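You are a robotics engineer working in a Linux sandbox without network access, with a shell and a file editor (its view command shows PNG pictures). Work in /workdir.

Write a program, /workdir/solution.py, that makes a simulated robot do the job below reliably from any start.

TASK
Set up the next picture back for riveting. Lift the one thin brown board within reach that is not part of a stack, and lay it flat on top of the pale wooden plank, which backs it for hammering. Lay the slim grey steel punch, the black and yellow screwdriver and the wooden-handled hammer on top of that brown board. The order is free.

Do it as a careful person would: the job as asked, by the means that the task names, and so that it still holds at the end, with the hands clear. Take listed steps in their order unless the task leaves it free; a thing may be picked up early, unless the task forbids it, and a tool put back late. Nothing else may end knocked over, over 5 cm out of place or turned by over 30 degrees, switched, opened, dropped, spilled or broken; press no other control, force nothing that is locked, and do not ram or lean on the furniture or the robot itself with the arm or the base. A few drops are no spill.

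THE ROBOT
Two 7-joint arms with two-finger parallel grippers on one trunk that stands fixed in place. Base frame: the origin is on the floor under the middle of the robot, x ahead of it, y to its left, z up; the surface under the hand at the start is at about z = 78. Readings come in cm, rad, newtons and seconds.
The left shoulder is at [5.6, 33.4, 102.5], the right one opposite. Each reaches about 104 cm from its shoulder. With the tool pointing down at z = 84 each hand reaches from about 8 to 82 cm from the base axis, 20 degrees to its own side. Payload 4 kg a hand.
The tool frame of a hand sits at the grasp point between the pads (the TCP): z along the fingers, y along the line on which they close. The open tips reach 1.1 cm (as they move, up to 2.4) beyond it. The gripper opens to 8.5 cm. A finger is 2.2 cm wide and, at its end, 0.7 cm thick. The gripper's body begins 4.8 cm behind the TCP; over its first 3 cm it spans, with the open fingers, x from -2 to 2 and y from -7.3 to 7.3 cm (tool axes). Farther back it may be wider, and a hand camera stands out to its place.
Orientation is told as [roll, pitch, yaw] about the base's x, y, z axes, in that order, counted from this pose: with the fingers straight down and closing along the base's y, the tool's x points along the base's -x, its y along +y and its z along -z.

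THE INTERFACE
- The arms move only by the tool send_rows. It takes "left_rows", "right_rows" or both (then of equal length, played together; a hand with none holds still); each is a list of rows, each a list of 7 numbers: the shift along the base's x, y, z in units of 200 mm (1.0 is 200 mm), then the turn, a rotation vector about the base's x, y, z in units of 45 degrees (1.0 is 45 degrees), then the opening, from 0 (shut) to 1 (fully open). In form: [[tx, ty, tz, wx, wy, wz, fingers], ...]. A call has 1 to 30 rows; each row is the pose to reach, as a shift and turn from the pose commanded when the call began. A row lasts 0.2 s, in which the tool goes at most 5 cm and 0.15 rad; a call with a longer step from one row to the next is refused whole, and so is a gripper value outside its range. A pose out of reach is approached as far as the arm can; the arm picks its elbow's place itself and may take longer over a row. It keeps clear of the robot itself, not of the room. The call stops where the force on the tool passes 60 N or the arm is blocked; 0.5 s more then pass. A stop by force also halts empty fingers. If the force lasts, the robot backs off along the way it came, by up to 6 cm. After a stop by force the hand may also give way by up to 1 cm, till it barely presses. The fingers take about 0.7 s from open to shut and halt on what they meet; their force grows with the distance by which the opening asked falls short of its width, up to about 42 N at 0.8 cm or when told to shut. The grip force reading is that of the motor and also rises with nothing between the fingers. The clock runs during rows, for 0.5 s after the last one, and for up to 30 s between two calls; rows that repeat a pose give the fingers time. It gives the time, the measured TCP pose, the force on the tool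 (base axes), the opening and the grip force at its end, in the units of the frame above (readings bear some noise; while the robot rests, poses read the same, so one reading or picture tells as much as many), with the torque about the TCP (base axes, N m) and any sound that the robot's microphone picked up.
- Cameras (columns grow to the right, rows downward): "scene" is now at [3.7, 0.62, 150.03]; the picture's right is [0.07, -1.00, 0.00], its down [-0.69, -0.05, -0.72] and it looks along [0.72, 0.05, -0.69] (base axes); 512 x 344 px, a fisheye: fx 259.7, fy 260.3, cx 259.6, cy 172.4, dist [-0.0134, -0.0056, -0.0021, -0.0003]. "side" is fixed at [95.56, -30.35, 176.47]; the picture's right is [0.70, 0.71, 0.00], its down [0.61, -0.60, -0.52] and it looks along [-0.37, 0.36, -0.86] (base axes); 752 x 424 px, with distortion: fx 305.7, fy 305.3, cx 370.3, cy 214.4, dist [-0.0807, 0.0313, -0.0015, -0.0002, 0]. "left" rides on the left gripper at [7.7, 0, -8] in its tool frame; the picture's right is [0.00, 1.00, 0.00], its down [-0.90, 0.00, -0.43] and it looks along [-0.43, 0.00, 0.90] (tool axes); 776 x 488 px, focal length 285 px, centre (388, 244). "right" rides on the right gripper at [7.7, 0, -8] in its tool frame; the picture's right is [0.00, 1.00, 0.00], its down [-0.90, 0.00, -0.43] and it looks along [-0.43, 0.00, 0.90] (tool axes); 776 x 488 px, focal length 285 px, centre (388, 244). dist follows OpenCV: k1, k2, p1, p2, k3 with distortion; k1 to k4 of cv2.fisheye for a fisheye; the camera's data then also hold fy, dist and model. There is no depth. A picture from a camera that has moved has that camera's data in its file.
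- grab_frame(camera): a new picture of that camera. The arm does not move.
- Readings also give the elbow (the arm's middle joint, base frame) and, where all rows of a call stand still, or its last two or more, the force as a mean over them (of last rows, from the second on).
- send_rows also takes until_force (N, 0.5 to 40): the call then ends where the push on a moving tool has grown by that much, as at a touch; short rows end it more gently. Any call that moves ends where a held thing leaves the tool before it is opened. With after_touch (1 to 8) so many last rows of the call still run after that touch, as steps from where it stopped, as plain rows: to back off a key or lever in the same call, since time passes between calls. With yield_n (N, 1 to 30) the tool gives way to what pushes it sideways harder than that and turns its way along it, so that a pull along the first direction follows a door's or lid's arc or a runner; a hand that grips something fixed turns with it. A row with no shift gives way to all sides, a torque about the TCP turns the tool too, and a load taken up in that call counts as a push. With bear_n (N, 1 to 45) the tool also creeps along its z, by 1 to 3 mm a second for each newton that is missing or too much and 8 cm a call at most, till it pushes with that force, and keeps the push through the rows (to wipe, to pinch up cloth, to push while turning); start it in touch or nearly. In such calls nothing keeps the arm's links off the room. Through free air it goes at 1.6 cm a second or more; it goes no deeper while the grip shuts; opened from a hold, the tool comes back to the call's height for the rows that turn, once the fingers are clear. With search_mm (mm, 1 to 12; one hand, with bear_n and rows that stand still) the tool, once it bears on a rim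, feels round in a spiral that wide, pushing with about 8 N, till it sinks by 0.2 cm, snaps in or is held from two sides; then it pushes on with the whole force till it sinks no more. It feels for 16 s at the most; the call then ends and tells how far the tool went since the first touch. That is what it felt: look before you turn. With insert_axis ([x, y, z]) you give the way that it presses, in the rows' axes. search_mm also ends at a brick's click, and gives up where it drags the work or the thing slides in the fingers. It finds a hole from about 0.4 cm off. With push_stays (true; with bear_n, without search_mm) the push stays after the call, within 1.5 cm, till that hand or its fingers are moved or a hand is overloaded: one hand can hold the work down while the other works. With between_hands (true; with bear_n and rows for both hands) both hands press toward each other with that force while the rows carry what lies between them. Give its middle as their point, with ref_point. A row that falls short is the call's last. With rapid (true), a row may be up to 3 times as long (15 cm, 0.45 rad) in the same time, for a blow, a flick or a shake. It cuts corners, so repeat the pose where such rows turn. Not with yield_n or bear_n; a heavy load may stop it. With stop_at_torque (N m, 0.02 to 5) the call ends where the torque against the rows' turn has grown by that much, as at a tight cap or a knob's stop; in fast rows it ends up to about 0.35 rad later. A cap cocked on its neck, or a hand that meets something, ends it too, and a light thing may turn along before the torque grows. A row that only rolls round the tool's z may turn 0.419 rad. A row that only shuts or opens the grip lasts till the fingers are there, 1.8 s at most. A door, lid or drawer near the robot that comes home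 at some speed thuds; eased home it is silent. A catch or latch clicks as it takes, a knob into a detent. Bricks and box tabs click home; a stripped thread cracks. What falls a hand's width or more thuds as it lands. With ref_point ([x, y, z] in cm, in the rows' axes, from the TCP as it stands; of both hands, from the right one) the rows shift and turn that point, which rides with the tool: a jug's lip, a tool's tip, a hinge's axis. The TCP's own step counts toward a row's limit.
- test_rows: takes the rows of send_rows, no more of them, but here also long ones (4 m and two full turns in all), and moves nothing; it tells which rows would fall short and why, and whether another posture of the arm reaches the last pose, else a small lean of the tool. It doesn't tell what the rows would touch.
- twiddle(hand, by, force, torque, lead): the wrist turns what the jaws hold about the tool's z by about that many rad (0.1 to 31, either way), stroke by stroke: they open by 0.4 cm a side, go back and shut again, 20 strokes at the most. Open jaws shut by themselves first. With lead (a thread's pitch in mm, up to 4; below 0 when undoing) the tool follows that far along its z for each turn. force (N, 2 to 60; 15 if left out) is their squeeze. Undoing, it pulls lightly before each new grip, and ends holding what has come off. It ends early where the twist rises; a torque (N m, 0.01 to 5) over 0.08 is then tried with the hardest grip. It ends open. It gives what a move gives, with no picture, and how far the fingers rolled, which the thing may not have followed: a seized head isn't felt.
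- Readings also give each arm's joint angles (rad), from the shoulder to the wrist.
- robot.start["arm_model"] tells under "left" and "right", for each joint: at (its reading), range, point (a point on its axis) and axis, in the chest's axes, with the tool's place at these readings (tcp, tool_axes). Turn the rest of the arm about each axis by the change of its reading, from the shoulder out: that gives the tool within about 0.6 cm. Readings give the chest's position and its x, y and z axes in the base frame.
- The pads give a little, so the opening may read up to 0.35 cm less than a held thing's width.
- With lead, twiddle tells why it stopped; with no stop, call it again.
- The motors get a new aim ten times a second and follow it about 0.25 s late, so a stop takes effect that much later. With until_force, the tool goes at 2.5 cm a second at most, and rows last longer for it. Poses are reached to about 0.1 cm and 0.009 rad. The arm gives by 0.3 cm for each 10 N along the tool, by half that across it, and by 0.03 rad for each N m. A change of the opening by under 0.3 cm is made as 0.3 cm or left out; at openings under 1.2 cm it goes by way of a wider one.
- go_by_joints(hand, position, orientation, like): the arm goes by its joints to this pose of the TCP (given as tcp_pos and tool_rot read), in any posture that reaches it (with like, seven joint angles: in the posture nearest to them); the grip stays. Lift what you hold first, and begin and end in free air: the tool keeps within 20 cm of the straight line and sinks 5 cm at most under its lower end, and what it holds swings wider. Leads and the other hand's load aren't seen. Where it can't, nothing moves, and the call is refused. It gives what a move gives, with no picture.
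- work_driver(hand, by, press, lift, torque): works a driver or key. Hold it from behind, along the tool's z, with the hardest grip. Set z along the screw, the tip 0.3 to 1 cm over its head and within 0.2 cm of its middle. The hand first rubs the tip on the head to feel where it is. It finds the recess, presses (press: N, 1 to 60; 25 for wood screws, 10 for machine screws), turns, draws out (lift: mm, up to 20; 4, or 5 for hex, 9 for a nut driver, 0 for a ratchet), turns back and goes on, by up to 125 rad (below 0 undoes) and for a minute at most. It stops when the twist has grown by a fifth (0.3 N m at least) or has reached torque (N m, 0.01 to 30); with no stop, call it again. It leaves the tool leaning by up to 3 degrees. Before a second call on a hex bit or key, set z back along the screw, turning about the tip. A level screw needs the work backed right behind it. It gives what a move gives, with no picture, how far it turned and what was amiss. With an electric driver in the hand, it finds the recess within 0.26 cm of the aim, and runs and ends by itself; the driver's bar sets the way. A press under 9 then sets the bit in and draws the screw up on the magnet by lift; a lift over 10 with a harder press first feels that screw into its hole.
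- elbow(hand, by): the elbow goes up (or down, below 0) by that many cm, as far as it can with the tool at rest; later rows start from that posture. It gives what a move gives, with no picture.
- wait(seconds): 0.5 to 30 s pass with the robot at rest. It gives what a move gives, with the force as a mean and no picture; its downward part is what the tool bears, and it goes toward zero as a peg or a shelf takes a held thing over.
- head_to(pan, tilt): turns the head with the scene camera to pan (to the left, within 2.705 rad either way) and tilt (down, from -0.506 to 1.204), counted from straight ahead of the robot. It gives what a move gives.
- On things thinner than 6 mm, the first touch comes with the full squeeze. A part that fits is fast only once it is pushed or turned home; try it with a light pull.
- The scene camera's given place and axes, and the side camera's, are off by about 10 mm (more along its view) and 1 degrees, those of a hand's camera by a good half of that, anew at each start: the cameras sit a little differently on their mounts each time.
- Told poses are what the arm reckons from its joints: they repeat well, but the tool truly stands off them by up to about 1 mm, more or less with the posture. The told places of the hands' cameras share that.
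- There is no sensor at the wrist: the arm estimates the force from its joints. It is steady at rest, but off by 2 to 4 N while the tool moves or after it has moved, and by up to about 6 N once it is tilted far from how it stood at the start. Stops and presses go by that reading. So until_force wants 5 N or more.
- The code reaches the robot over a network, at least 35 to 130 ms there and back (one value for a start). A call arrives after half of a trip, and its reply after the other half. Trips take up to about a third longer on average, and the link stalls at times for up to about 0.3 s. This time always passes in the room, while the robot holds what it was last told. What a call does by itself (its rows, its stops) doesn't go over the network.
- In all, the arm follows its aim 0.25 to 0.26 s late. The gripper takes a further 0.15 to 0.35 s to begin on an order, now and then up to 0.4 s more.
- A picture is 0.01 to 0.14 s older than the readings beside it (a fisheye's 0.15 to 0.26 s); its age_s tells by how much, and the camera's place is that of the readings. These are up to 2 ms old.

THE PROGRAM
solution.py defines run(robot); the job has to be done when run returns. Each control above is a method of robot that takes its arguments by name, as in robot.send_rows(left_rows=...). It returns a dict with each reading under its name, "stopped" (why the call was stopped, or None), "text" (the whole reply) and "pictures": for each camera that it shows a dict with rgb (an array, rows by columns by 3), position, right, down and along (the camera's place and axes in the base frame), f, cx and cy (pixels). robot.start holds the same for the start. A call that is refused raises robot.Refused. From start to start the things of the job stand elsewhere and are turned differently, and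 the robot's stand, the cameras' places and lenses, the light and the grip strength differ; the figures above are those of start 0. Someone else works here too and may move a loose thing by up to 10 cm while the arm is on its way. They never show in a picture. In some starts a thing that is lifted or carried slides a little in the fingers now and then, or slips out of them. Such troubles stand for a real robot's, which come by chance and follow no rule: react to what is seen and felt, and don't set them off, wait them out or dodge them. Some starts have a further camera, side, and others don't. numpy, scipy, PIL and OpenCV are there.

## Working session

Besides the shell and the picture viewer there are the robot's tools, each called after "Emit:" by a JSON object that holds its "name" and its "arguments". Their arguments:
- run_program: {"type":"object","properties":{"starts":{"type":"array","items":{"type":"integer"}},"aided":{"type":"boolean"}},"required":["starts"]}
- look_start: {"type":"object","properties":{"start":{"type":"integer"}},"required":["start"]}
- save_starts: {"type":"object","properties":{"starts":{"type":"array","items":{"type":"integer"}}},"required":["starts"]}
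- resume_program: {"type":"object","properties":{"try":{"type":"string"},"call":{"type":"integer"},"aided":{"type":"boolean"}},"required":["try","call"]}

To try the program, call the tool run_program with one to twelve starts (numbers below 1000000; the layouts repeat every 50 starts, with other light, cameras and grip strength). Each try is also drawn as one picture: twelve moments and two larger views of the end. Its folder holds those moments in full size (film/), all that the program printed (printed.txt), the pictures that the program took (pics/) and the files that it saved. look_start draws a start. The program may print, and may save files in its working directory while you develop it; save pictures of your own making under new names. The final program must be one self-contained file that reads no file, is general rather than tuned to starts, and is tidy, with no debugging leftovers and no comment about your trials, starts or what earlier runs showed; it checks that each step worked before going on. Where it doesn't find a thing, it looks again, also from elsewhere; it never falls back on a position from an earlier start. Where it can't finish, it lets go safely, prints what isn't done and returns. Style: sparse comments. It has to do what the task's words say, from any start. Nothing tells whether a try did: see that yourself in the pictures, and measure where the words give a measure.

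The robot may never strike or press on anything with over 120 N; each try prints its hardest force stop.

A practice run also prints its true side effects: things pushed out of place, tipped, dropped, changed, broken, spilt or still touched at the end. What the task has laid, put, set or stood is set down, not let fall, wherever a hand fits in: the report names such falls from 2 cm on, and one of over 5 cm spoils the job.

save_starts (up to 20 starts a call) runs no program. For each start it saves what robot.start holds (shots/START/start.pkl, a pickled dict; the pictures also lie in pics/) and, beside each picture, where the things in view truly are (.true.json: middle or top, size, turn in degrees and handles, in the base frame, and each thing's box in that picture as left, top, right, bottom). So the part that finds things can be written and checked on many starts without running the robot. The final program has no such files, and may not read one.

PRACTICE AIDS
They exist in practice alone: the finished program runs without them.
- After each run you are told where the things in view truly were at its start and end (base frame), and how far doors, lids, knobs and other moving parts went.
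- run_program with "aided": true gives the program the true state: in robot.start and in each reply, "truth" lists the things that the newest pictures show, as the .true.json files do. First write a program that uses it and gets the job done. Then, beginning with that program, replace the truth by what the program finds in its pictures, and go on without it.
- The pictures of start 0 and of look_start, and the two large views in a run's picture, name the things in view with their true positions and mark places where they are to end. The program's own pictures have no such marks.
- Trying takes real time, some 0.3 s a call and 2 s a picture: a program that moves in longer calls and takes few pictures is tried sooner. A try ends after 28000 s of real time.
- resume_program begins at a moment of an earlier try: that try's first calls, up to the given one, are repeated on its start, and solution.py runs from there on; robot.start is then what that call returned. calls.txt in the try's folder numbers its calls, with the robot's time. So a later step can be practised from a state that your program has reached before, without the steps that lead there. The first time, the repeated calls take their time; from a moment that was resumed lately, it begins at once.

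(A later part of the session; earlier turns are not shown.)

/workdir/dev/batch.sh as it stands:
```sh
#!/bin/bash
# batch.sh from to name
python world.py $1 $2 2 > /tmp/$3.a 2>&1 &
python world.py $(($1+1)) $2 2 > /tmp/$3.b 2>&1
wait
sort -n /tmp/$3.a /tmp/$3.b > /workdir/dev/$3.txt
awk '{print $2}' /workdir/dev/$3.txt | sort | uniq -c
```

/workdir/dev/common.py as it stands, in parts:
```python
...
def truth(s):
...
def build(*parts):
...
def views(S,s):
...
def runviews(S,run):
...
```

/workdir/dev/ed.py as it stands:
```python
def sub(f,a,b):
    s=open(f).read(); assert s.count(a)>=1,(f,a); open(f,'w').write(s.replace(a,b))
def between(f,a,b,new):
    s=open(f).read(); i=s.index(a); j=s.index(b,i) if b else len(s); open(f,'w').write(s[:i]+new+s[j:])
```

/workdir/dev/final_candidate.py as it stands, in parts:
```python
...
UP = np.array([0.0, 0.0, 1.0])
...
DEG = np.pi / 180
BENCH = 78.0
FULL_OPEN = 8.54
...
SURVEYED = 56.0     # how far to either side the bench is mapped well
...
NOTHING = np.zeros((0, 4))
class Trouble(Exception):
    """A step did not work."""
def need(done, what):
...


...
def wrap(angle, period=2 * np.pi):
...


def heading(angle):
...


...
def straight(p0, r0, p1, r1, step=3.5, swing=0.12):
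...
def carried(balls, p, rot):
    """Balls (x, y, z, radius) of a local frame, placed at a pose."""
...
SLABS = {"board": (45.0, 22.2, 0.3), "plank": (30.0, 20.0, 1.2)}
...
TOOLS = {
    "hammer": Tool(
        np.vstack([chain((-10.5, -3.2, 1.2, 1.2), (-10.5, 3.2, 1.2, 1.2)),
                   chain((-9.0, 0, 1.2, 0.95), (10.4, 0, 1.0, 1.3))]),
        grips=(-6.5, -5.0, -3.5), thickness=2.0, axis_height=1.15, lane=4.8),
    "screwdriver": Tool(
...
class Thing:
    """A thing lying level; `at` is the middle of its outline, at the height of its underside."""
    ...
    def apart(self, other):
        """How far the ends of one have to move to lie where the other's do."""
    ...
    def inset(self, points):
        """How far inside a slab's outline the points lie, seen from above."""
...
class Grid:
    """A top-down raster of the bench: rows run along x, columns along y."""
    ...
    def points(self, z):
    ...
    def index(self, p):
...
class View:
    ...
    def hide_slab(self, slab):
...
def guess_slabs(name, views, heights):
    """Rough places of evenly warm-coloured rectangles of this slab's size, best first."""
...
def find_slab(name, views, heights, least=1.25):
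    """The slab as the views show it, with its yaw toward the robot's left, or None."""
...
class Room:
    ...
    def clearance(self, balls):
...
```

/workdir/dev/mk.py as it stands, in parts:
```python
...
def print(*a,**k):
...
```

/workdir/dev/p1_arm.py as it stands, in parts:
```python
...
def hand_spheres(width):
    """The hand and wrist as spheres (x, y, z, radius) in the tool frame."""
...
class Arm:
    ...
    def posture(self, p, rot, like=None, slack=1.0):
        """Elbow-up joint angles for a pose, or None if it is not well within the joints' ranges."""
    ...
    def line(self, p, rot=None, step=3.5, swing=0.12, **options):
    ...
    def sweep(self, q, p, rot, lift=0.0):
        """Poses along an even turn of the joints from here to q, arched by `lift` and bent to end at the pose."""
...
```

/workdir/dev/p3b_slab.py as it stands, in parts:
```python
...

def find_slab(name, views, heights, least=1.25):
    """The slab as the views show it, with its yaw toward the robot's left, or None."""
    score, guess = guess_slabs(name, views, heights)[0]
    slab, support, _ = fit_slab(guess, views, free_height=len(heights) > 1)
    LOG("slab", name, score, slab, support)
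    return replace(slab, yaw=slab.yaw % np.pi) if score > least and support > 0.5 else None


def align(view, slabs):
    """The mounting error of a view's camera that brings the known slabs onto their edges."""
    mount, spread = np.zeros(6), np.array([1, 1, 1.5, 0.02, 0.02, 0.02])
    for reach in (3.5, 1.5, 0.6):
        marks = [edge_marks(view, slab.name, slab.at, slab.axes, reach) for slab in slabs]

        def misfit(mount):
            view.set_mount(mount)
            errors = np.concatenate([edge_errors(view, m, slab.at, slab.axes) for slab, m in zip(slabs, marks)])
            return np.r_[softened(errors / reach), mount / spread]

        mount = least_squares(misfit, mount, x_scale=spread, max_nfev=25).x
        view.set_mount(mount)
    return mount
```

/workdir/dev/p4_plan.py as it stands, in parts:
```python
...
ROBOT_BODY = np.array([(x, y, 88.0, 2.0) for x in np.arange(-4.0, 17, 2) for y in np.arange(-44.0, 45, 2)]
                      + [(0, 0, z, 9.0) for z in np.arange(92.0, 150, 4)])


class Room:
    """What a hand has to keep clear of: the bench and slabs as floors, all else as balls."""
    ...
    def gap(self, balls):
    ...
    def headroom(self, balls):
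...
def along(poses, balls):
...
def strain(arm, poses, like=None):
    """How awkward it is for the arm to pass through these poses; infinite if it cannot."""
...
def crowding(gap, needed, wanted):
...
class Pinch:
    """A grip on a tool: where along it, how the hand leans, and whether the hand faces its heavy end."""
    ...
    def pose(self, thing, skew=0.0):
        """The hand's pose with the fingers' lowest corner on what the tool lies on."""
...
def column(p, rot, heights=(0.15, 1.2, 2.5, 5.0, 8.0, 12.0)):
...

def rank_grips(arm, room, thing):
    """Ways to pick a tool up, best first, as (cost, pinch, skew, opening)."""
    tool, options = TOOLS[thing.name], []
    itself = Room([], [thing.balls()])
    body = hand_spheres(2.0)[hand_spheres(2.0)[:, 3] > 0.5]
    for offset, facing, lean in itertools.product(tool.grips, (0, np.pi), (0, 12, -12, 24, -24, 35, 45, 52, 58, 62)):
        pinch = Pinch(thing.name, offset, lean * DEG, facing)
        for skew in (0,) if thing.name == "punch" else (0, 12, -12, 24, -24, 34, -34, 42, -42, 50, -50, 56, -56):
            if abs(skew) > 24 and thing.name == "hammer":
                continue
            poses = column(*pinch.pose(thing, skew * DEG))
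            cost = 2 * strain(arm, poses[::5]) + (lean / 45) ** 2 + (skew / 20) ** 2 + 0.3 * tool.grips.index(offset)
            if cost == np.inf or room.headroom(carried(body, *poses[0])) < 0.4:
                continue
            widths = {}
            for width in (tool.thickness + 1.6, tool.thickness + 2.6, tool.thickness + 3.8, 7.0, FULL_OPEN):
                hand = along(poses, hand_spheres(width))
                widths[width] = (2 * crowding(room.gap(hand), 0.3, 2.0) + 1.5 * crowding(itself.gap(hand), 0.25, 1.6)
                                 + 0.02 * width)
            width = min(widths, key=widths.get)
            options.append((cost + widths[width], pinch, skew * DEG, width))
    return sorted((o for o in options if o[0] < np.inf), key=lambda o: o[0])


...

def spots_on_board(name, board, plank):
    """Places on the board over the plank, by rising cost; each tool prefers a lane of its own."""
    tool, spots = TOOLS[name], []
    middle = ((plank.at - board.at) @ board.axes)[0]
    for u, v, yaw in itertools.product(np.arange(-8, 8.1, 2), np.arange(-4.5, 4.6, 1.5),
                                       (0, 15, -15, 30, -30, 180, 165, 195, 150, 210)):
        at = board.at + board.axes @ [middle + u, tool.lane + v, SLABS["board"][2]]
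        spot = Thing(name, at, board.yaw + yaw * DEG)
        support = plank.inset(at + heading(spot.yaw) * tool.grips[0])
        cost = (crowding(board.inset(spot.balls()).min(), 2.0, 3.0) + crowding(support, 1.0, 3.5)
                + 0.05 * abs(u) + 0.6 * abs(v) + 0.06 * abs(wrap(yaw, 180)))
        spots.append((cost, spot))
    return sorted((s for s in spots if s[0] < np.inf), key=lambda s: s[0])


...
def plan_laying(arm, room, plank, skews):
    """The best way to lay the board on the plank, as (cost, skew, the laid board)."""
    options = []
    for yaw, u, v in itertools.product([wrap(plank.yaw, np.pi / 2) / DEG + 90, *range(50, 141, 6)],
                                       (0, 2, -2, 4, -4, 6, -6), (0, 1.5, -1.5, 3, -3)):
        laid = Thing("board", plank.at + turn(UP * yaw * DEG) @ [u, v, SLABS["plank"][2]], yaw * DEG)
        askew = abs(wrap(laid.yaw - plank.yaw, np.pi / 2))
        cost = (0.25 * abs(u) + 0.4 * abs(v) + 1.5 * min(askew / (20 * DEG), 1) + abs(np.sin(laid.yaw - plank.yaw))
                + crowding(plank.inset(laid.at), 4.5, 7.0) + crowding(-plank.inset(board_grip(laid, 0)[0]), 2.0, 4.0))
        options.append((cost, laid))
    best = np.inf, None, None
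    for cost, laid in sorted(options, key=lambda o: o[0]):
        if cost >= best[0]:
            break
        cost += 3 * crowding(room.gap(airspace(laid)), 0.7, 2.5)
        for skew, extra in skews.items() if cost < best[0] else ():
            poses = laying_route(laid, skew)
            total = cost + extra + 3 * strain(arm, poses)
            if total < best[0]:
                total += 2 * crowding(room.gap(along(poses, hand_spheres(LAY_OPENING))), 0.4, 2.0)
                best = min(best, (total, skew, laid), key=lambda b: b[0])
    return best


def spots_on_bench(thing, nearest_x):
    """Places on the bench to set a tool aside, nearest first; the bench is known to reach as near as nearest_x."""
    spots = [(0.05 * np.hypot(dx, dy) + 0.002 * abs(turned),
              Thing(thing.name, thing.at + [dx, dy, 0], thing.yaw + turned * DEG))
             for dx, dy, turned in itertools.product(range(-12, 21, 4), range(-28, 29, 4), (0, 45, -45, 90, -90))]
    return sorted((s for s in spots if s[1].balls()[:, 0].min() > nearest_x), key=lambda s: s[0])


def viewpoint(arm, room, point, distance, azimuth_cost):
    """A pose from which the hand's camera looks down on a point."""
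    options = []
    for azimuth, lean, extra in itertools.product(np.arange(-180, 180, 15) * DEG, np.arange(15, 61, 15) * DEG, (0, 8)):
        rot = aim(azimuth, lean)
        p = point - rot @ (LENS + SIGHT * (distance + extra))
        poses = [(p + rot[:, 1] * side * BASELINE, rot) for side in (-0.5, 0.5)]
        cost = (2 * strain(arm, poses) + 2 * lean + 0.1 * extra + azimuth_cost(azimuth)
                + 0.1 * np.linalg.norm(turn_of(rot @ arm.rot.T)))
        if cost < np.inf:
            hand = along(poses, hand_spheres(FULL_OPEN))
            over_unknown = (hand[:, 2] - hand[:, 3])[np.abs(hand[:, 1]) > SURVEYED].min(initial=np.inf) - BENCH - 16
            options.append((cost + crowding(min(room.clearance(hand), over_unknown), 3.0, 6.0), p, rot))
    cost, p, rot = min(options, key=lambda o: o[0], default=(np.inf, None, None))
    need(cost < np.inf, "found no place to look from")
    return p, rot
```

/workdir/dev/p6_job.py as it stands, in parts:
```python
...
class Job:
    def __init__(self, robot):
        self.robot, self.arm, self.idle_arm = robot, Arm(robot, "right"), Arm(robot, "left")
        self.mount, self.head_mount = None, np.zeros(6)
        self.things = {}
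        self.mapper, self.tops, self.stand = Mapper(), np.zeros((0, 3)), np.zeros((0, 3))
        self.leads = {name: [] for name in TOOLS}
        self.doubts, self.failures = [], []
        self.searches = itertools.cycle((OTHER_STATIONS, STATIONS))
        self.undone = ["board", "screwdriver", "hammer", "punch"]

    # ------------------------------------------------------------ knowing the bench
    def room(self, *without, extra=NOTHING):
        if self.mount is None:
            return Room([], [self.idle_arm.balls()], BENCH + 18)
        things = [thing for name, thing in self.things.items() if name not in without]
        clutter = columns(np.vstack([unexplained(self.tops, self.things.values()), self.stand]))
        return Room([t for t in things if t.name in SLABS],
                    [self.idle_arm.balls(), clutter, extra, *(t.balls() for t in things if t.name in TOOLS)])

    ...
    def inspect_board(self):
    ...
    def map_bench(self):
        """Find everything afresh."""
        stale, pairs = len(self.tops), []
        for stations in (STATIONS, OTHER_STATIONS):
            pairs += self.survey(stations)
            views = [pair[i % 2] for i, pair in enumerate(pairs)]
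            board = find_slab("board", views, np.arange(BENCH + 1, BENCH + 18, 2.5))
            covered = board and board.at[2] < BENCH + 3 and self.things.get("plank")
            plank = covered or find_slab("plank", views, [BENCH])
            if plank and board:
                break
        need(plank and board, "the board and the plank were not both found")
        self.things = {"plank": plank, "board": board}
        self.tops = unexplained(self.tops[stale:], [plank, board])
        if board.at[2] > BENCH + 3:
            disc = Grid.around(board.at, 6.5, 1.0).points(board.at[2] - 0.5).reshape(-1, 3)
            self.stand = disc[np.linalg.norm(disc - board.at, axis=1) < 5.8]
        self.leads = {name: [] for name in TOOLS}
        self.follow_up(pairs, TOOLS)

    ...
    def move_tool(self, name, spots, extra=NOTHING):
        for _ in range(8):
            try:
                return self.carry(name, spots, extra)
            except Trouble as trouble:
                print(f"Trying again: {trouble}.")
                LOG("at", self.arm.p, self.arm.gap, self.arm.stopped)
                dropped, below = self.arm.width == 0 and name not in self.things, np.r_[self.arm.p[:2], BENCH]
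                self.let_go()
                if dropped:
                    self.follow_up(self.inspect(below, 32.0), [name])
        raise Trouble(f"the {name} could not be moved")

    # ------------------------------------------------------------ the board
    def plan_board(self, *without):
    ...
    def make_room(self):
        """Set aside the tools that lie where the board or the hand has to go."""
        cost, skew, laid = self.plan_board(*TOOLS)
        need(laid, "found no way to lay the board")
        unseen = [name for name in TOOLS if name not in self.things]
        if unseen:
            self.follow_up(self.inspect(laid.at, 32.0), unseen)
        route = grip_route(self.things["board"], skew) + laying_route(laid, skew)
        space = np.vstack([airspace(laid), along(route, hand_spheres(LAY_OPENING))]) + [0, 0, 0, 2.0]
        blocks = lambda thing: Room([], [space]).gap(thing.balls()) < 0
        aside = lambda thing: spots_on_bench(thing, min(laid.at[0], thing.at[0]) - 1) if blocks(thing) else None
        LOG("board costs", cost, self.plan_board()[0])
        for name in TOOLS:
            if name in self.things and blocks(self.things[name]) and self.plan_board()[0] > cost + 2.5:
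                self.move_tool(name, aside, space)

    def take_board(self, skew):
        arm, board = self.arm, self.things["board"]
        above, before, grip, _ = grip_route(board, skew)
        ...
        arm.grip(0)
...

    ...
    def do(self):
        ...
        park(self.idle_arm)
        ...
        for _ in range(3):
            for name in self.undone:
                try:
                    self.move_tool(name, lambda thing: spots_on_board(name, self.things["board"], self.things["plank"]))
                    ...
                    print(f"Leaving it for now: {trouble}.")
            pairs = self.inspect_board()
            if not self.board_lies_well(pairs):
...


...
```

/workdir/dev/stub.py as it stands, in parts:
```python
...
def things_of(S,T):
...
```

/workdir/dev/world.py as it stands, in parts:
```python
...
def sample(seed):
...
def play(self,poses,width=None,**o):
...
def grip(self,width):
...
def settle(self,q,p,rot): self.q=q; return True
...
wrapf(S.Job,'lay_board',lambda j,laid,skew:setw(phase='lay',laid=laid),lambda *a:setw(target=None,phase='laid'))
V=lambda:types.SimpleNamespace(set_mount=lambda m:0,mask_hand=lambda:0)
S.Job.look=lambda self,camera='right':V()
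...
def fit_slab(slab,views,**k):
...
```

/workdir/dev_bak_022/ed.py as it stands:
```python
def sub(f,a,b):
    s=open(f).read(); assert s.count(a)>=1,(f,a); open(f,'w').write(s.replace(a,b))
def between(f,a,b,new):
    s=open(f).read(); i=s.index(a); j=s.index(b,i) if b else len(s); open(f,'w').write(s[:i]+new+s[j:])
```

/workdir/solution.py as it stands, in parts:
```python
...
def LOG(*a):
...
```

```bash
cd /workdir/dev && cat p4_plan.py | sed -n 1,12p >/dev/null; python - <<'E'
from ed import sub,between
# --- grips: all skews for both long tools, and room for the tool's turn
between('p4_plan.py','def rank_grips','def spots_on_board','''def swing(thing, offset, skew):
    """The space a tool passes through as skewed jaws turn it into line."""
    pivot = thing.at + heading(thing.yaw) * offset
    return np.vstack([Thing(thing.name, pivot - heading(yaw) * offset, yaw).balls()
                      for yaw in thing.yaw + skew * np.linspace(0.2, 1, 7)])


def rank_grips(arm, room, thing):
    """Ways to pick a tool up, best first, as (cost, pinch, skew, opening)."""
    tool, options = TOOLS[thing.name], []
    itself = Room([], [thing.balls()])
    body = hand_spheres(2.0)[hand_spheres(2.0)[:, 3] > 0.5]
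    for offset, skew in itertools.product(tool.grips, (0,) if thing.name == "punch" else SKEWS):
        turning = skew and crowding(room.gap(swing(thing, offset, skew * DEG)), 0.3, 2.0)
        for facing, lean in itertools.product((0, np.pi), LEANS):
            pinch = Pinch(thing.name, offset, lean * DEG, facing)
            poses = column(*pinch.pose(thing, skew * DEG))
            cost = (2 * strain(arm, poses[::5]) + (lean / 45) ** 2 + (skew / 20) ** 2 + turning
                    + 0.3 * tool.grips.index(offset))
            if cost == np.inf or room.headroom(carried(body, *poses[0])) < 0.4:
                continue
            widths = {}
            for width in (tool.thickness + 1.6, tool.thickness + 2.6, tool.thickness + 3.8, 7.0, FULL_OPEN):
                hand = along(poses, hand_spheres(width))
                widths[width] = (2 * crowding(room.gap(hand), 0.3, 2.0) + 1.5 * crowding(itself.gap(hand), 0.25, 1.6)
                                 + 0.02 * width)
            width = min(widths, key=widths.get)
            options.append((cost + widths[width], pinch, skew * DEG, width))
    return sorted((o for o in options if o[0] < np.inf), key=lambda o: o[0])


def best_spot(arm, room, pinch, spots):
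    """The cheapest of the (cost, thing) spots at which this grip can lay the tool, as (cost, thing)."""
    best = np.inf, None
    for cost, spot in spots:
        if cost >= best[0]:
            break
        poses = column(*pinch.pose(spot))
        cost += 2 * strain(arm, poses[::5])
        if cost < best[0]:
            cost += crowding(room.gap(along(poses, hand_spheres(TOOLS[spot.name].thickness + 1.4))), 0.5, 1.5)
            best = min(best, (cost, spot), key=lambda b: b[0])
    return best


def plan_transfer(arm, room, thing, spots, room_there):
    """A grip and a spot that suit each other, as (pinch, skew, opening, spot)."""
    spots = [(cost + crowding(room_there.gap(spot.balls()), 0.8, 2.0), spot) for cost, spot in spots]
    spots = sorted((s for s in spots if s[0] < np.inf), key=lambda s: s[0])
    best, known = (np.inf,), {}
    for cost, pinch, skew, width in rank_grips(arm, room, thing):
        if cost >= best[0]:
            break
        if pinch not in known:
            known[pinch] = best_spot(arm, room_there, pinch, spots)
        best = min(best, (cost + known[pinch][0], pinch, skew, width, known[pinch][1]), key=lambda b: b[0])
    need(best[0] < np.inf, f"found no way to move the {thing.name}")
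    return best[1:]


''')
sub('p4_plan.py','''for z in np.arange(92.0, 150, 4)])
''','''for z in np.arange(92.0, 150, 4)])
LEANS = (0, 12, -12, 24, -24, 35, 45, 52, 58, 62)
SKEWS = (0, 12, -12, 24, -24, 34, -34, 42, -42, 50, -50, 56, -56)
''')
sub('p4_plan.py','''"""Places on the board over the plank, by rising cost; each tool prefers a lane of its own."""''','''"""Places on the board over the plank, as (cost, thing); each tool prefers a lane of its own."""''')
sub('p4_plan.py','''        spots.append((cost, spot))
    return sorted((s for s in spots if s[0] < np.inf), key=lambda s: s[0])
''','''        spots.append((cost, spot))
    return spots
''')
between('p4_plan.py','def spots_on_bench','def viewpoint','''def spots_on_bench(thing, plank, span):
    """Places to set a tool aside, as (cost, thing), within a span of bench given by two corners."""
    spots = []
    for x, y, turned in itertools.product(*(np.arange(a, b, 4.0) for a, b in zip(*span)), range(-90, 91, 30)):
        spot = Thing(thing.name, np.array([x, y, BENCH]), thing.yaw + turned * DEG)
        balls = spot.balls()
        if np.all((balls[:, :2] > span[0]) & (balls[:, :2] < span[1])) and plank.inset(balls).max() < -3:
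            spots.append((0.04 * np.linalg.norm(spot.at - thing.at) + 0.002 * abs(turned), spot))
    return spots


''')
# --- laying: anywhere well over the plank
sub('p4_plan.py','''    for yaw, u, v in itertools.product([wrap(plank.yaw, np.pi / 2) / DEG + 90, *range(50, 141, 6)],
                                       (0, 2, -2, 4, -4, 6, -6), (0, 1.5, -1.5, 3, -3)):''','''    for yaw, u, v in itertools.product([wrap(plank.yaw, np.pi / 2) / DEG + 90, *range(50, 141, 6)],
                                       np.arange(-10, 10.1, 2), np.arange(-10.5, 10.6, 1.5)):''')
sub('p6_job.py','''        return Room([t for t in things if t.name in SLABS],
                    [self.idle_arm.balls(), clutter, extra, *(t.balls() for t in things if t.name in TOOLS)])''','''        solids = [t.balls() for t in things if t.name in TOOLS or t.at[2] > BENCH + 3]
        return Room([t for t in things if t.name in SLABS], [self.idle_arm.balls(), clutter, extra, *solids])''')
between('p6_job.py','        aside = lambda thing','    def take_board','''        nearest = min(thing.at[0] for thing in self.things.values()) - 2
        span = (nearest, 4 - SURVEYED), (self.things["board"].at[0] + 35, self.things["board"].at[1] - 12)
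        aside = lambda thing: spots_on_bench(thing, self.things["plank"], span) if blocks(thing) else None
        for name in self.in_turn(TOOLS):
            if name in self.things and blocks(self.things[name]) and self.plan_board()[0] > cost + 2.5:
                self.move_tool(name, aside, space)

''')
sub('p6_job.py','''        raise Trouble(f"the {name} could not be moved")
''','''        print(f"Leaving the {name} for now.")

    def in_turn(self, names):
        """These tools, with those last that are easier to pick up once the others are gone."""
        def hemmed_in(name):
            costs = [min((grip[0] for grip in rank_grips(self.arm, self.room(*gone), self.things[name])), default=99)
                     for gone in ([name], TOOLS)]
            return costs[0] > costs[1] + 0.7

        return sorted(names, key=lambda name: name not in self.things or hemmed_in(name))
''')
between('p6_job.py','''            for name in self.undone:
                try:''','''            pairs = self.inspect_board()''','''            self.failures = []
            for name in self.in_turn(self.undone):
                self.move_tool(name, lambda thing: spots_on_board(thing.name, self.things["board"], self.things["plank"]))
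''')
sub('p6_job.py','''            covered = board and board.at[2] < BENCH + 3 and self.things.get("plank")
''','''            covered = board and board.at[2] < BENCH + 3 and self.things.get("plank")
            for view in views if board and not covered else ():
                view.hide_slab(board)
''')
E
grep -n "def travel" -A22 p5_move.py; grep -n "def map_bench" -A24 p6_job.py; python world.py -l 40 42 48 1016 1051 1063 1067 1117 1130 1000 1095 | cut -c1-200
```

```text
14:def travel(arm, room, p, rot, width=None, load=NOTHING):
15-    """Move through free air to a pose, arching over what is in the way; tells whether the hand got there."""
16-    q = arm.posture(p, rot, slack=0.35)
17-    need(q is not None, "a pose is out of reach")
18-    width = arm.width if width is None else width
19-    body = np.vstack([hand_spheres(max(width, arm.width, 2.0)), load])
20-    margin = lambda poses: room.clearance(along(poses, body))
21-    for _ in range(2):
22-        wanted = min(3.0 if len(load) else 5.0, margin([(arm.p, arm.rot), (p, rot)]) - 0.7)
23-        path = max((arm.sweep(q, p, rot, arch) for arch in (0, 0.05, 0.1, 0.15, 0.22, 0.32, 0.45)),
24-                   key=lambda poses: min(margin(poses), wanted))
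25-        arrived = arm.play(path, width)
26-        LOG("travel", arrived, round(margin(path), 1), round(wanted, 1), p, arm.p - p, arm.q - q, arm.stopped)
27-        need(not arm.stopped, "the hand was stopped on its way")
28-        if arrived:
29-            break
30-    return arm.settle(q, p, rot)
31-
32-
33-def touch(arm, depth, force=6.0):
34-    """Feel down by at most `depth`; the height at which the hand met something, or None."""
35-    arm.line(arm.p - UP * depth, step=0.12, until_force=force)
36-    LOG("touch", arm.at[0], arm.force, arm.stopped)
149:    def map_bench(self):
150-        """Find everything afresh."""
151-        stale, pairs = len(self.tops), []
152-        for stations in (STATIONS, OTHER_STATIONS):
153-            pairs += self.survey(stations)
154-            views = [pair[i % 2] for i, pair in enumerate(pairs)]
155-            board = find_slab("board", views, np.arange(BENCH + 1, BENCH + 18, 2.5))
156-            covered = board and board.at[2] < BENCH + 3 and self.things.get("plank")
157-            for view in views if board and not covered else ():
158-                view.hide_slab(board)
159-            plank = covered or find_slab("plank", views, [BENCH])
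160-            if plank and board:
161-                break
162-        need(plank and board, "the board and the plank were not both found")
163-        self.things = {"plank": plank, "board": board}
164-        self.tops = unexplained(self.tops[stale:], [plank, board])
165-        if board.at[2] > BENCH + 3:
166-            disc = Grid.around(board.at, 6.5, 1.0).points(board.at[2] - 0.5).reshape(-1, 3)
167-            self.stand = disc[np.linalg.norm(disc - board.at, axis=1) < 5.8]
168-        self.leads = {name: [] for name in TOOLS}
169-        self.follow_up(pairs, TOOLS)
170-
171-    # ------------------------------------------------------------ the tools
172-
173-    def locate(self, name):
40 FAIL off-1 yaw90 aside0 short0  worst 9.0 () 1s ["Stopping: 'types.SimpleNamespace' object has no attribute 'hide_slab'."]
42 FAIL off-1 yaw90 aside0 short0  worst 9.0 () 1s ["Stopping: 'types.SimpleNamespace' object has no attribute 'hide_slab'."]
48 FAIL off-1 yaw90 aside0 short0  worst 9.0 () 1s ["Stopping: 'types.SimpleNamespace' object has no attribute 'hide_slab'."]
1016 FAIL off-1 yaw90 aside0 short0  worst 9.0 () 1s ["Stopping: 'types.SimpleNamespace' object has no attribute 'hide_slab'."]
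1051 FAIL off-1 yaw90 aside0 short0  worst 9.0 () 1s ["Stopping: 'types.SimpleNamespace' object has no attribute 'hide_slab'."]
1063 FAIL off-1 yaw90 aside0 short0  worst 9.0 () 1s ["Stopping: 'types.SimpleNamespace' object has no attribute 'hide_slab'."]
1067 FAIL off-1 yaw90 aside0 short0  worst 9.0 () 1s ["Stopping: 'types.SimpleNamespace' object has no attribute 'hide_slab'."]
1117 FAIL off-1 yaw90 aside0 short0  worst 9.0 () 1s ["Stopping: 'types.SimpleNamespace' object has no attribute 'hide_slab'."]
1130 FAIL off-1 yaw90 aside0 short0  worst 9.0 () 1s ["Stopping: 'types.SimpleNamespace' object has no attribute 'hide_slab'."]
1000 FAIL off-1 yaw90 aside0 short0  worst 9.0 () 1s ["Stopping: 'types.SimpleNamespace' object has no attribute 'hide_slab'."]
1095 FAIL off-1 yaw90 aside0 short0  worst 9.0 () 1s ["Stopping: 'types.SimpleNamespace' object has no attribute 'hide_slab'."]
```

```bash
cd /workdir/dev && python - <<'E'
from ed import sub,between
sub('world.py',"mask_hand=lambda:0)","mask_hand=lambda:0,hide_slab=lambda s:0)")
sub('p6_job.py','''        stale, pairs = len(self.tops), []
''','''        stale, pairs, board = len(self.tops), [], None
''')
sub('p6_job.py','''            board = find_slab("board", views,''','''            board = board or find_slab("board", views,''')
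E
(python world.py -l 40 42 48 1016 1051 1063 > w1.txt 2>&1 &); python world.py -l 1067 1117 1130 1000 1095 1017 1040 > w2.txt 2>&1; sleep 15; cat w1.txt w2.txt | cut -c1-220
```

```text
40 ok off0 yaw116 aside0 short0 s:l35 k0 h:l52 k50 p:l24 k0 worst 0.5 ('rload', 'board', 'put hammer', [42.0, 22.0, 82.0]) 12s 
42 ok off10 yaw104 aside0 short0 s:l62 k-24 h:l35 k0 p:l45 k0 worst 0.5 ('rload', 'board', 'put hammer', [49.0, 35.0, 82.0]) 17s 
48 ok off0 yaw140 aside1 short0 h:l12 k0 s:l12 k0 h:l0 k0 p:l0 k0 worst 0.5 ('rload', 'board', 'put hammer', [39.0, 5.0, 82.0]) 18s 
1016 ok off0 yaw104 aside2 short0 h:l-12 k0 s:l0 k0 h:l0 k0 s:l-12 k0 p:l-12 k0 worst 0.5 ('rload', 'board', 'put hammer', [43.0, 8.0, 82.0]) 19s 
1051 ok off0 yaw95 aside1 short0 h:l35 k0 s:l45 k0 h:l-12 k0 p:l-24 k0 worst 0.5 ('rload', 'board', 'put hammer', [38.0, 15.0, 82.0]) 20s 
1063 HIT off0 yaw110 aside1 short0 h:l24 k0 s:l58 k-42 h:l35 k-12 p:l12 k0 worst -0.8 ('rload', 'board', 'put hammer aside', [67.0, -6.0, 89.0]) 10s 
1067 ok off0 yaw104 aside2 short0 h:l35 k0 p:l-24 k0 h:l35 k0 p:l24 k0 s:l52 k24 worst 0.4 ('rhand', 'stack', 'take', [57.0, -26.0, 92.0]) 16s 
1117 ok off0 yaw98 aside2 short0 h:l0 k0 s:l0 k0 s:l-12 k0 h:l0 k0 p:l-12 k0 worst 0.5 ('rload', 'board', 'put hammer', [53.0, 3.0, 82.0]) 21s 
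1130 ok off0 yaw121 aside1 short0 h:l12 k-34 s:l52 k0 h:l0 k0 p:l-24 k0 worst 0.3 ('rhand', 'board', 'grasp hammer', [68.0, -3.0, 84.0]) 19s 
1000 ok off0 yaw121 aside0 short0 h:l45 k12 p:l0 k0 s:l62 k-56 worst 0.5 ('rload', 'board', 'put hammer', [42.0, 1.0, 82.0]) 7s 
1095 ok off0 yaw94 aside0 short0 h:l12 k0 p:l0 k0 s:l58 k12 worst 0.5 ('rload', 'board', 'put hammer', [33.0, 7.0, 82.0]) 13s 
1017 ok off0 yaw117 aside1 short0 h:l24 k0 s:l58 k12 h:l0 k0 p:l0 k0 worst 0.4 ('rload', 'board', 'put hammer aside', [65.0, -8.0, 88.0]) 11s 
1040 HIT off0 yaw132 aside0 short0 s:l62 k24 h:l35 k0 p:l0 k0 worst -0.5 ('rload', 'tub', 'put screwdriver', [66.0, 9.0, 99.0]) 8s 
```

```bash
cd /workdir/dev && python - <<'E'
from ed import sub,between
between('p5_move.py','def travel','def touch','''def ways(arm, p, rot, likes):
    """Paths to a pose, plainest first, as (joint angles at the end, poses)."""
    postures = [arm.posture(p, rot, like, slack=0.35) for like in likes]
    need(postures[0] is not None, "a pose is out of reach")
    for rise, q, arch in itertools.product((0, 5, 10), postures, (0, 0.05, 0.1, 0.15, 0.22, 0.32, 0.45)):
        poses = [(a + UP * rise, r) for a, r in arm.sweep(q, p, rot, arch)]
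        if not rise:
            yield q, poses
        elif all(arm.posture(*pose, slack=0.35) is not None for pose in poses):
            yield q, straight(arm.p, arm.rot, arm.p + UP * rise, arm.rot) + poses + straight(*poses[-1], p, rot)


def travel(arm, room, p, rot, width=None, load=NOTHING):
    """Move through free air to a pose, arching over what is in the way; tells whether the hand got there."""
    width = arm.width if width is None else width
    body = np.vstack([hand_spheres(max(width, arm.width, 2.0)), load])
    margin = lambda poses: room.clearance(along(poses, body))
    for _ in range(2):
        wanted = min(3.0 if len(load) else 5.0, margin([(arm.p, arm.rot), (p, rot)]) - 0.7)
        best = -np.inf, None, None
        for q, path in ways(arm, p, rot, (arm.q, None) if len(load) else (None,)):
            best = max(best, (margin(path), q, path), key=lambda b: b[0])
            if best[0] >= max(wanted, 0.3):
                break
        least, q, path = best
        need(least > min(0, margin([(arm.p, arm.rot)]) - 0.3), "found no free way for the hand")
        arrived = arm.play(path, width)
        LOG("travel", arrived, round(least, 1), round(wanted, 1), p, arm.p - p, arm.q - q, arm.stopped)
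        need(not arm.stopped, "the move was cut short")
        if arrived:
            break
    return arm.settle(q, p, rot)


''')
E
python world.py -l 1063 1040 | cut -c1-220; nohup ./batch.sh 1000 1140 b2 > b2.sum 2>&1 &
```

```text
1063 ok off0 yaw110 aside1 short0 h:l24 k0 s:l58 k-42 h:l35 k-12 p:l12 k0 worst 0.4 ('rload', 'board', 'put hammer aside', [57.0, -1.0, 87.0]) 8s 
1040 ok off0 yaw132 aside0 short0 s:l62 k24 h:l35 k0 p:l0 k0 worst 0.5 ('rload', 'board', 'put hammer', [45.0, 10.0, 82.0]) 6s 
```

```bash
cd /workdir/dev && cat > planktest.py <<'E'
from common import *
import stub,sys
S=build('p0_head','p1_arm','p2_cam','p3a_stereo','p3b_slab','p3c_tool','p4_plan')
for run in sys.argv[1:]:
    s=int(run.split('start')[1])%50; T=stub.things_of(S,truth(s))
    V,pairs=runviews(S,run); views=[p[i%2] for i,p in enumerate(pairs[:9])]
    out=[]
    for stage in range(3):
        if stage==1: [v.hide_slab(T['board']) for v in views]
        if stage==2: [v.hide_slab(T['plank']) for v in views]
        sc,g=S.guess_slabs('plank',views,[78.])[0]; f,sup,_=S.fit_slab(g,views)
        out.append('%.2f/%.2f err %.1f'%(sc,sup,f.apart(T['plank'])))
    print(run,' | '.join(out),flush=True)
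E
python planktest.py 023_start42 023_start48 021_start80 021_start81 021_start74 021_start78 020_start53 020_start70 020_start52
```

```text
023_start42 1.03/0.75 err 0.0 | 1.22/0.75 err 0.0 | 0.75/0.00 err 0.9
023_start48 1.52/1.00 err 0.2 | 1.65/1.00 err 0.2 | 0.90/0.01 err 0.6
021_start80 1.59/1.00 err 0.2 | 1.67/1.00 err 0.2 | 0.89/0.01 err 1.3
021_start81 1.62/1.00 err 0.2 | 1.67/1.00 err 0.2 | 0.93/0.00 err 0.6
021_start74 1.67/1.00 err 0.3 | 1.67/1.00 err 0.3 | 0.91/0.00 err 0.4
021_start78 1.79/1.00 err 0.3 | 1.79/1.00 err 0.3 | 0.94/0.03 err 1.0
020_start53 1.82/1.00 err 0.2 | 1.82/1.00 err 0.2 | 0.98/0.04 err 0.5
020_start70 1.68/1.00 err 0.3 | 1.73/1.00 err 0.3 | 0.89/0.07 err 0.3
020_start52 1.70/1.00 err 0.2 | 1.71/1.00 err 0.2 | 0.91/0.04 err 0.2
```

```bash
cd /workdir/dev && cat > pv.py <<'E'
from common import *
import stub,sys
S=build('p0_head','p1_arm','p2_cam','p3a_stereo','p3b_slab','p3c_tool','p4_plan')
run=sys.argv[1]; s=int(run.split('start')[1])%50; T=stub.things_of(S,truth(s))
V,pairs=runviews(S,run); views=[p[i%2] for i,p in enumerate(pairs[:9])]
[v.hide_slab(T['board']) for v in views]
g=S.Grid(30,100,5,80,0.25); ims=[]
for v in views[1:7]:
    im,ok=v.sample(g.points(79.2)); im=(im*np.where(ok,1,0.35)[...,None]).astype(np.uint8); ims.append(im[::-1,::-1,::-1])
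cv2.imwrite('a.png',np.vstack([np.hstack(ims[:3]),np.hstack(ims[3:])]))
E
python pv.py 023_start42
```

```text
(no output)
```

View /workdir/dev/a.png

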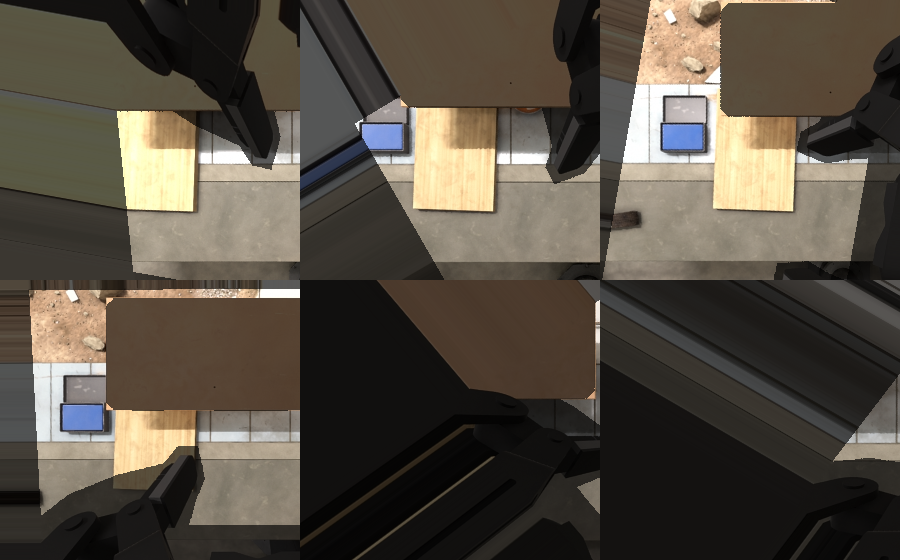

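```bash
cd /workdir/dev && grep -n "def find_slab" -A9 p3b_slab.py && python - <<'E'
from ed import sub,between
between('p3b_slab.py','def find_slab','def align','''def find_slab(name, views, heights, least=1.75):
    """The slab whose colour and edges the views bear out best, with its yaw toward the robot's left, or None."""
    guesses, fits = guess_slabs(name, views, heights), []
    while guesses and len(fits) < 3:
        score, guess = guesses[0]
        slab, support, _ = fit_slab(guess, views, free_height=len(heights) > 1)
        LOG("slab", name, score, slab, support)
        fits.append((score + support if support > 0.5 else 0, slab))
        guesses = [g for g in guesses if g[1].apart(guess) > 8]
    worth, slab = max(fits, key=lambda fit: fit[0])
    return replace(slab, yaw=slab.yaw % np.pi) if worth > least else None


''')
E
grep -n "least=0.9" p6_job.py; grep -h "slab plank" /workdir/runs/02[01]_start*/log.txt | awk '$1>39 {print $4, $NF}' | sort -n | awk '{printf "%.2f/%s ",$1,$2}'; cat b2.sum
```

```text
93:def find_slab(name, views, heights, least=1.25):
94-    """The slab as the views show it, with its yaw toward the robot's left, or None."""
95-    score, guess = guess_slabs(name, views, heights)[0]
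96-    slab, support, _ = fit_slab(guess, views, free_height=len(heights) > 1)
97-    LOG("slab", name, score, slab, support)
98-    return replace(slab, yaw=slab.yaw % np.pi) if score > least and support > 0.5 else None
99-
100-
101-def align(view, slabs):
102-    """The mounting error of a view's camera that brings the known slabs onto their edges."""
305:        plank = find_slab("plank", [self.look()], [BENCH], least=0.9)
0.84/0.38 0.93/0.72 0.93/0.74 0.96/0.76 0.96/0.74 0.97/0.57 1.02/0.82 1.02/0.82 1.07/0.78 1.08/0.68 1.08/0.62 1.08/0.62 1.11/1.0 1.11/0.68 1.11/0.53 1.11/0.71 1.11/0.92 1.12/0.67 1.14/0.92 1.17/0.93 
```

```bash
cd /workdir/dev; cat b2.sum; wc -l b2.txt; grep -v '^.* ok' b2.txt | head -40; grep -n 'least' p6_job* p3b*; ls
```

```text
     12 FAIL
      4 HIT
    124 ok
140 b2.txt
1012 FAIL off0 yaw115 aside0 short0 p:l0 k0 h:l52 k50 worst -1.8 ('sweep hammer', 'screwdriver', 'grasp hammer', [93.0, -10.0, 80.0]) 8s ['Leaving the screwdriver for now.', 'Trying again: found no way to move the screwdriver.', 'Trying again: the screwdriver is not plain to see where it seemed to be.']
1015 FAIL off0 yaw86 aside0 short0 h:l35 k0 p:l0 k0 worst 0.5 ('rload', 'board', 'put hammer', [36.0, 1.0, 82.0]) 10s ['Leaving the screwdriver for now.', 'Trying again: found no way to move the screwdriver.', 'Trying again: the screwdriver is not plain to see where it seemed to be.']
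1031 FAIL off0 yaw92 aside0 short0 h:l24 k0 p:l35 k0 worst 0.5 ('rload', 'board', 'put hammer', [43.0, 31.0, 82.0]) 21s ['Leaving the screwdriver for now.', 'Trying again: found no way to move the screwdriver.', 'Trying again: the screwdriver is not plain to see where it seemed to be.']
1035 FAIL off0 yaw110 aside0 short0 h:l-24 k0 p:l-24 k0 worst 0.5 ('rload', 'board', 'put hammer', [34.0, 37.0, 82.0]) 12s ['Leaving the screwdriver for now.', 'Trying again: found no way to move the screwdriver.', 'Trying again: the screwdriver is not plain to see where it seemed to be.']
1046 HIT off0 yaw104 aside0 short0 s:l24 k12 h:l58 k24 p:l0 k0 worst -0.5 ('rhand', 'caddy', 'grasp screwdriver', [87.0, -25.0, 80.0]) 6s 
1048 FAIL off0 yaw107 aside0 short0 s:l45 k24 p:l0 k0 worst 0.8 ('rload', 'board', 'put screwdriver', [52.0, 11.0, 82.0]) 8s ['Leaving the hammer for now.', 'Trying again: found no way to move the hammer.', 'Trying again: the hammer is not plain to see where it seemed to be.']
1057 FAIL off0 yaw80 aside0 short0 h:l35 k0 p:l0 k0 worst 0.5 ('rload', 'board', 'put hammer', [48.0, 19.0, 82.0]) 14s ['Leaving the screwdriver for now.', 'Trying again: found no way to move the screwdriver.', 'Trying again: the screwdriver is not plain to see where it seemed to be.']
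1065 HIT off0 yaw79 aside0 short0 s:l0 k0 h:l52 k-24 p:l0 k0 worst -0.2 ('rhand', 'caddy', 'grasp hammer', [98.0, -30.0, 83.0]) 13s 
1073 FAIL off0 yaw133 aside0 short0 h:l0 k0 p:l12 k0 worst 0.5 ('rload', 'board', 'put hammer', [46.0, 13.0, 82.0]) 23s ['Leaving the screwdriver for now.', 'Trying again: found no way to move the screwdriver.', 'Trying again: the screwdriver is not plain to see where it seemed to be.']
1078 HIT off0 yaw79 aside0 short0 p:l0 k0 h:l52 k-42 s:l58 k-56 worst -1.9 ('sweep hammer', 'screwdriver', 'grasp hammer', [92.0, -25.0, 80.0]) 7s ['Leaving the screwdriver for now.', 'Trying again: found no way to move the screwdriver.', 'Trying again: the screwdriver is not plain to see where it seemed to be.']
1104 FAIL off0 yaw80 aside0 short0 h:l52 k0 p:l0 k0 worst 0.5 ('rload', 'board', 'put hammer', [46.0, -5.0, 82.0]) 12s ['Leaving the screwdriver for now.', 'Trying again: found no way to move the screwdriver.', 'Trying again: the screwdriver is not plain to see where it seemed to be.']
1107 FAIL off0 yaw112 aside0 short0 s:l52 k0 p:l0 k0 worst 0.8 ('rload', 'board', 'put screwdriver', [60.0, 4.0, 82.0]) 11s ['Leaving the hammer for now.', 'Trying again: found no way to move the hammer.', 'Trying again: the hammer is not plain to see where it seemed to be.']
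1108 FAIL off0 yaw120 aside0 short3 s:l58 k0 h:l0 k0 worst 0.5 ('rload', 'board', 'put hammer', [53.0, 1.0, 82.0]) 16s ['Leaving the punch for now.', 'Trying again: found no way to move the punch.', 'Trying again: the punch is not plain to see where it seemed to be.']
1131 FAIL off0 yaw128 aside0 short0 h:l45 k12 p:l24 k0 worst 0.5 ('rload', 'board', 'put hammer', [40.0, 23.0, 82.0]) 9s ['Leaving the screwdriver for now.', 'Trying again: found no way to move the screwdriver.', 'Trying again: the screwdriver is not plain to see where it seemed to be.']
1134 HIT off2 yaw86 aside0 short0 h:l52 k-12 p:l0 k0 s:l58 k50 worst -0.4 ('rhand', 'caddy', 'grasp screwdriver', [101.0, -27.0, 80.0]) 3s 
1135 FAIL off0 yaw104 aside0 short0 h:l45 k-24 p:l-12 k0 worst 0.5 ('rload', 'board', 'put hammer', [50.0, 15.0, 82.0]) 7s ['Leaving the screwdriver for now.', 'Trying again: found no way to move the screwdriver.', 'Trying again: the screwdriver is not plain to see where it seemed to be.']
p6_job.py:305:        plank = find_slab("plank", [self.look()], [BENCH], least=0.9)
p3b_slab.py:86:        x = least_squares(lambda x: np.r_[softened(errors(x) / (1.5 * reach)), x / spread], x, x_scale=spread,
p3b_slab.py:93:def find_slab(name, views, heights, least=1.75):
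p3b_slab.py:103:    return replace(slab, yaw=slab.yaw % np.pi) if worth > least else None
p3b_slab.py:117:        mount = least_squares(misfit, mount, x_scale=spread, max_nfev=25).x
a.png
b.png
b2.sum
b2.txt
base.txt
batch.sh
cal.pkl
calall.py
cat.py
closetest.py
common.py
cover.py
crops.py
crops2.py
crops3.py
crops4.py
cues.pkl
dbg.py
e1.py
e2.py
e3.py
e4.py
e5.py
e6.py
e7.py
ed.py
exp_lib.py
final_candidate.py
h24.py
hover.py
hts.py
kin0.py
ldata.py
learn.py
lg.sh
lint.py
lowtest.py
lshow.py
maprun.py
maptest.py
maptest2.py
mk.py
mkcues.py
mktops.py
mont.py
p0_head.py
p1_arm.py
p2_cam.py
p3a_stereo.py
p3b_slab.py
p3c_new.py
p3c_old.py
p3c_tool.py
p4_plan.py
p5_move.py
p6_job.py
pdata.py
planktest.py
plantest.py
poses.pkl
poses.py
pshow.py
punchprof.py
punchtest.py
punchvis.py
pv.py
scene_0.png
scene_12.png
scene_24.png
scene_36.png
seeall.py
seetest.py
shapes.py
slabtest.py
slabvis.py
sm.sh
stest.py
stest2.py
stub.py
table.py
tooltest.py
tops.pkl
v24.py
votes.py
votes2.py
w1.txt
w2.txt
world.py
```

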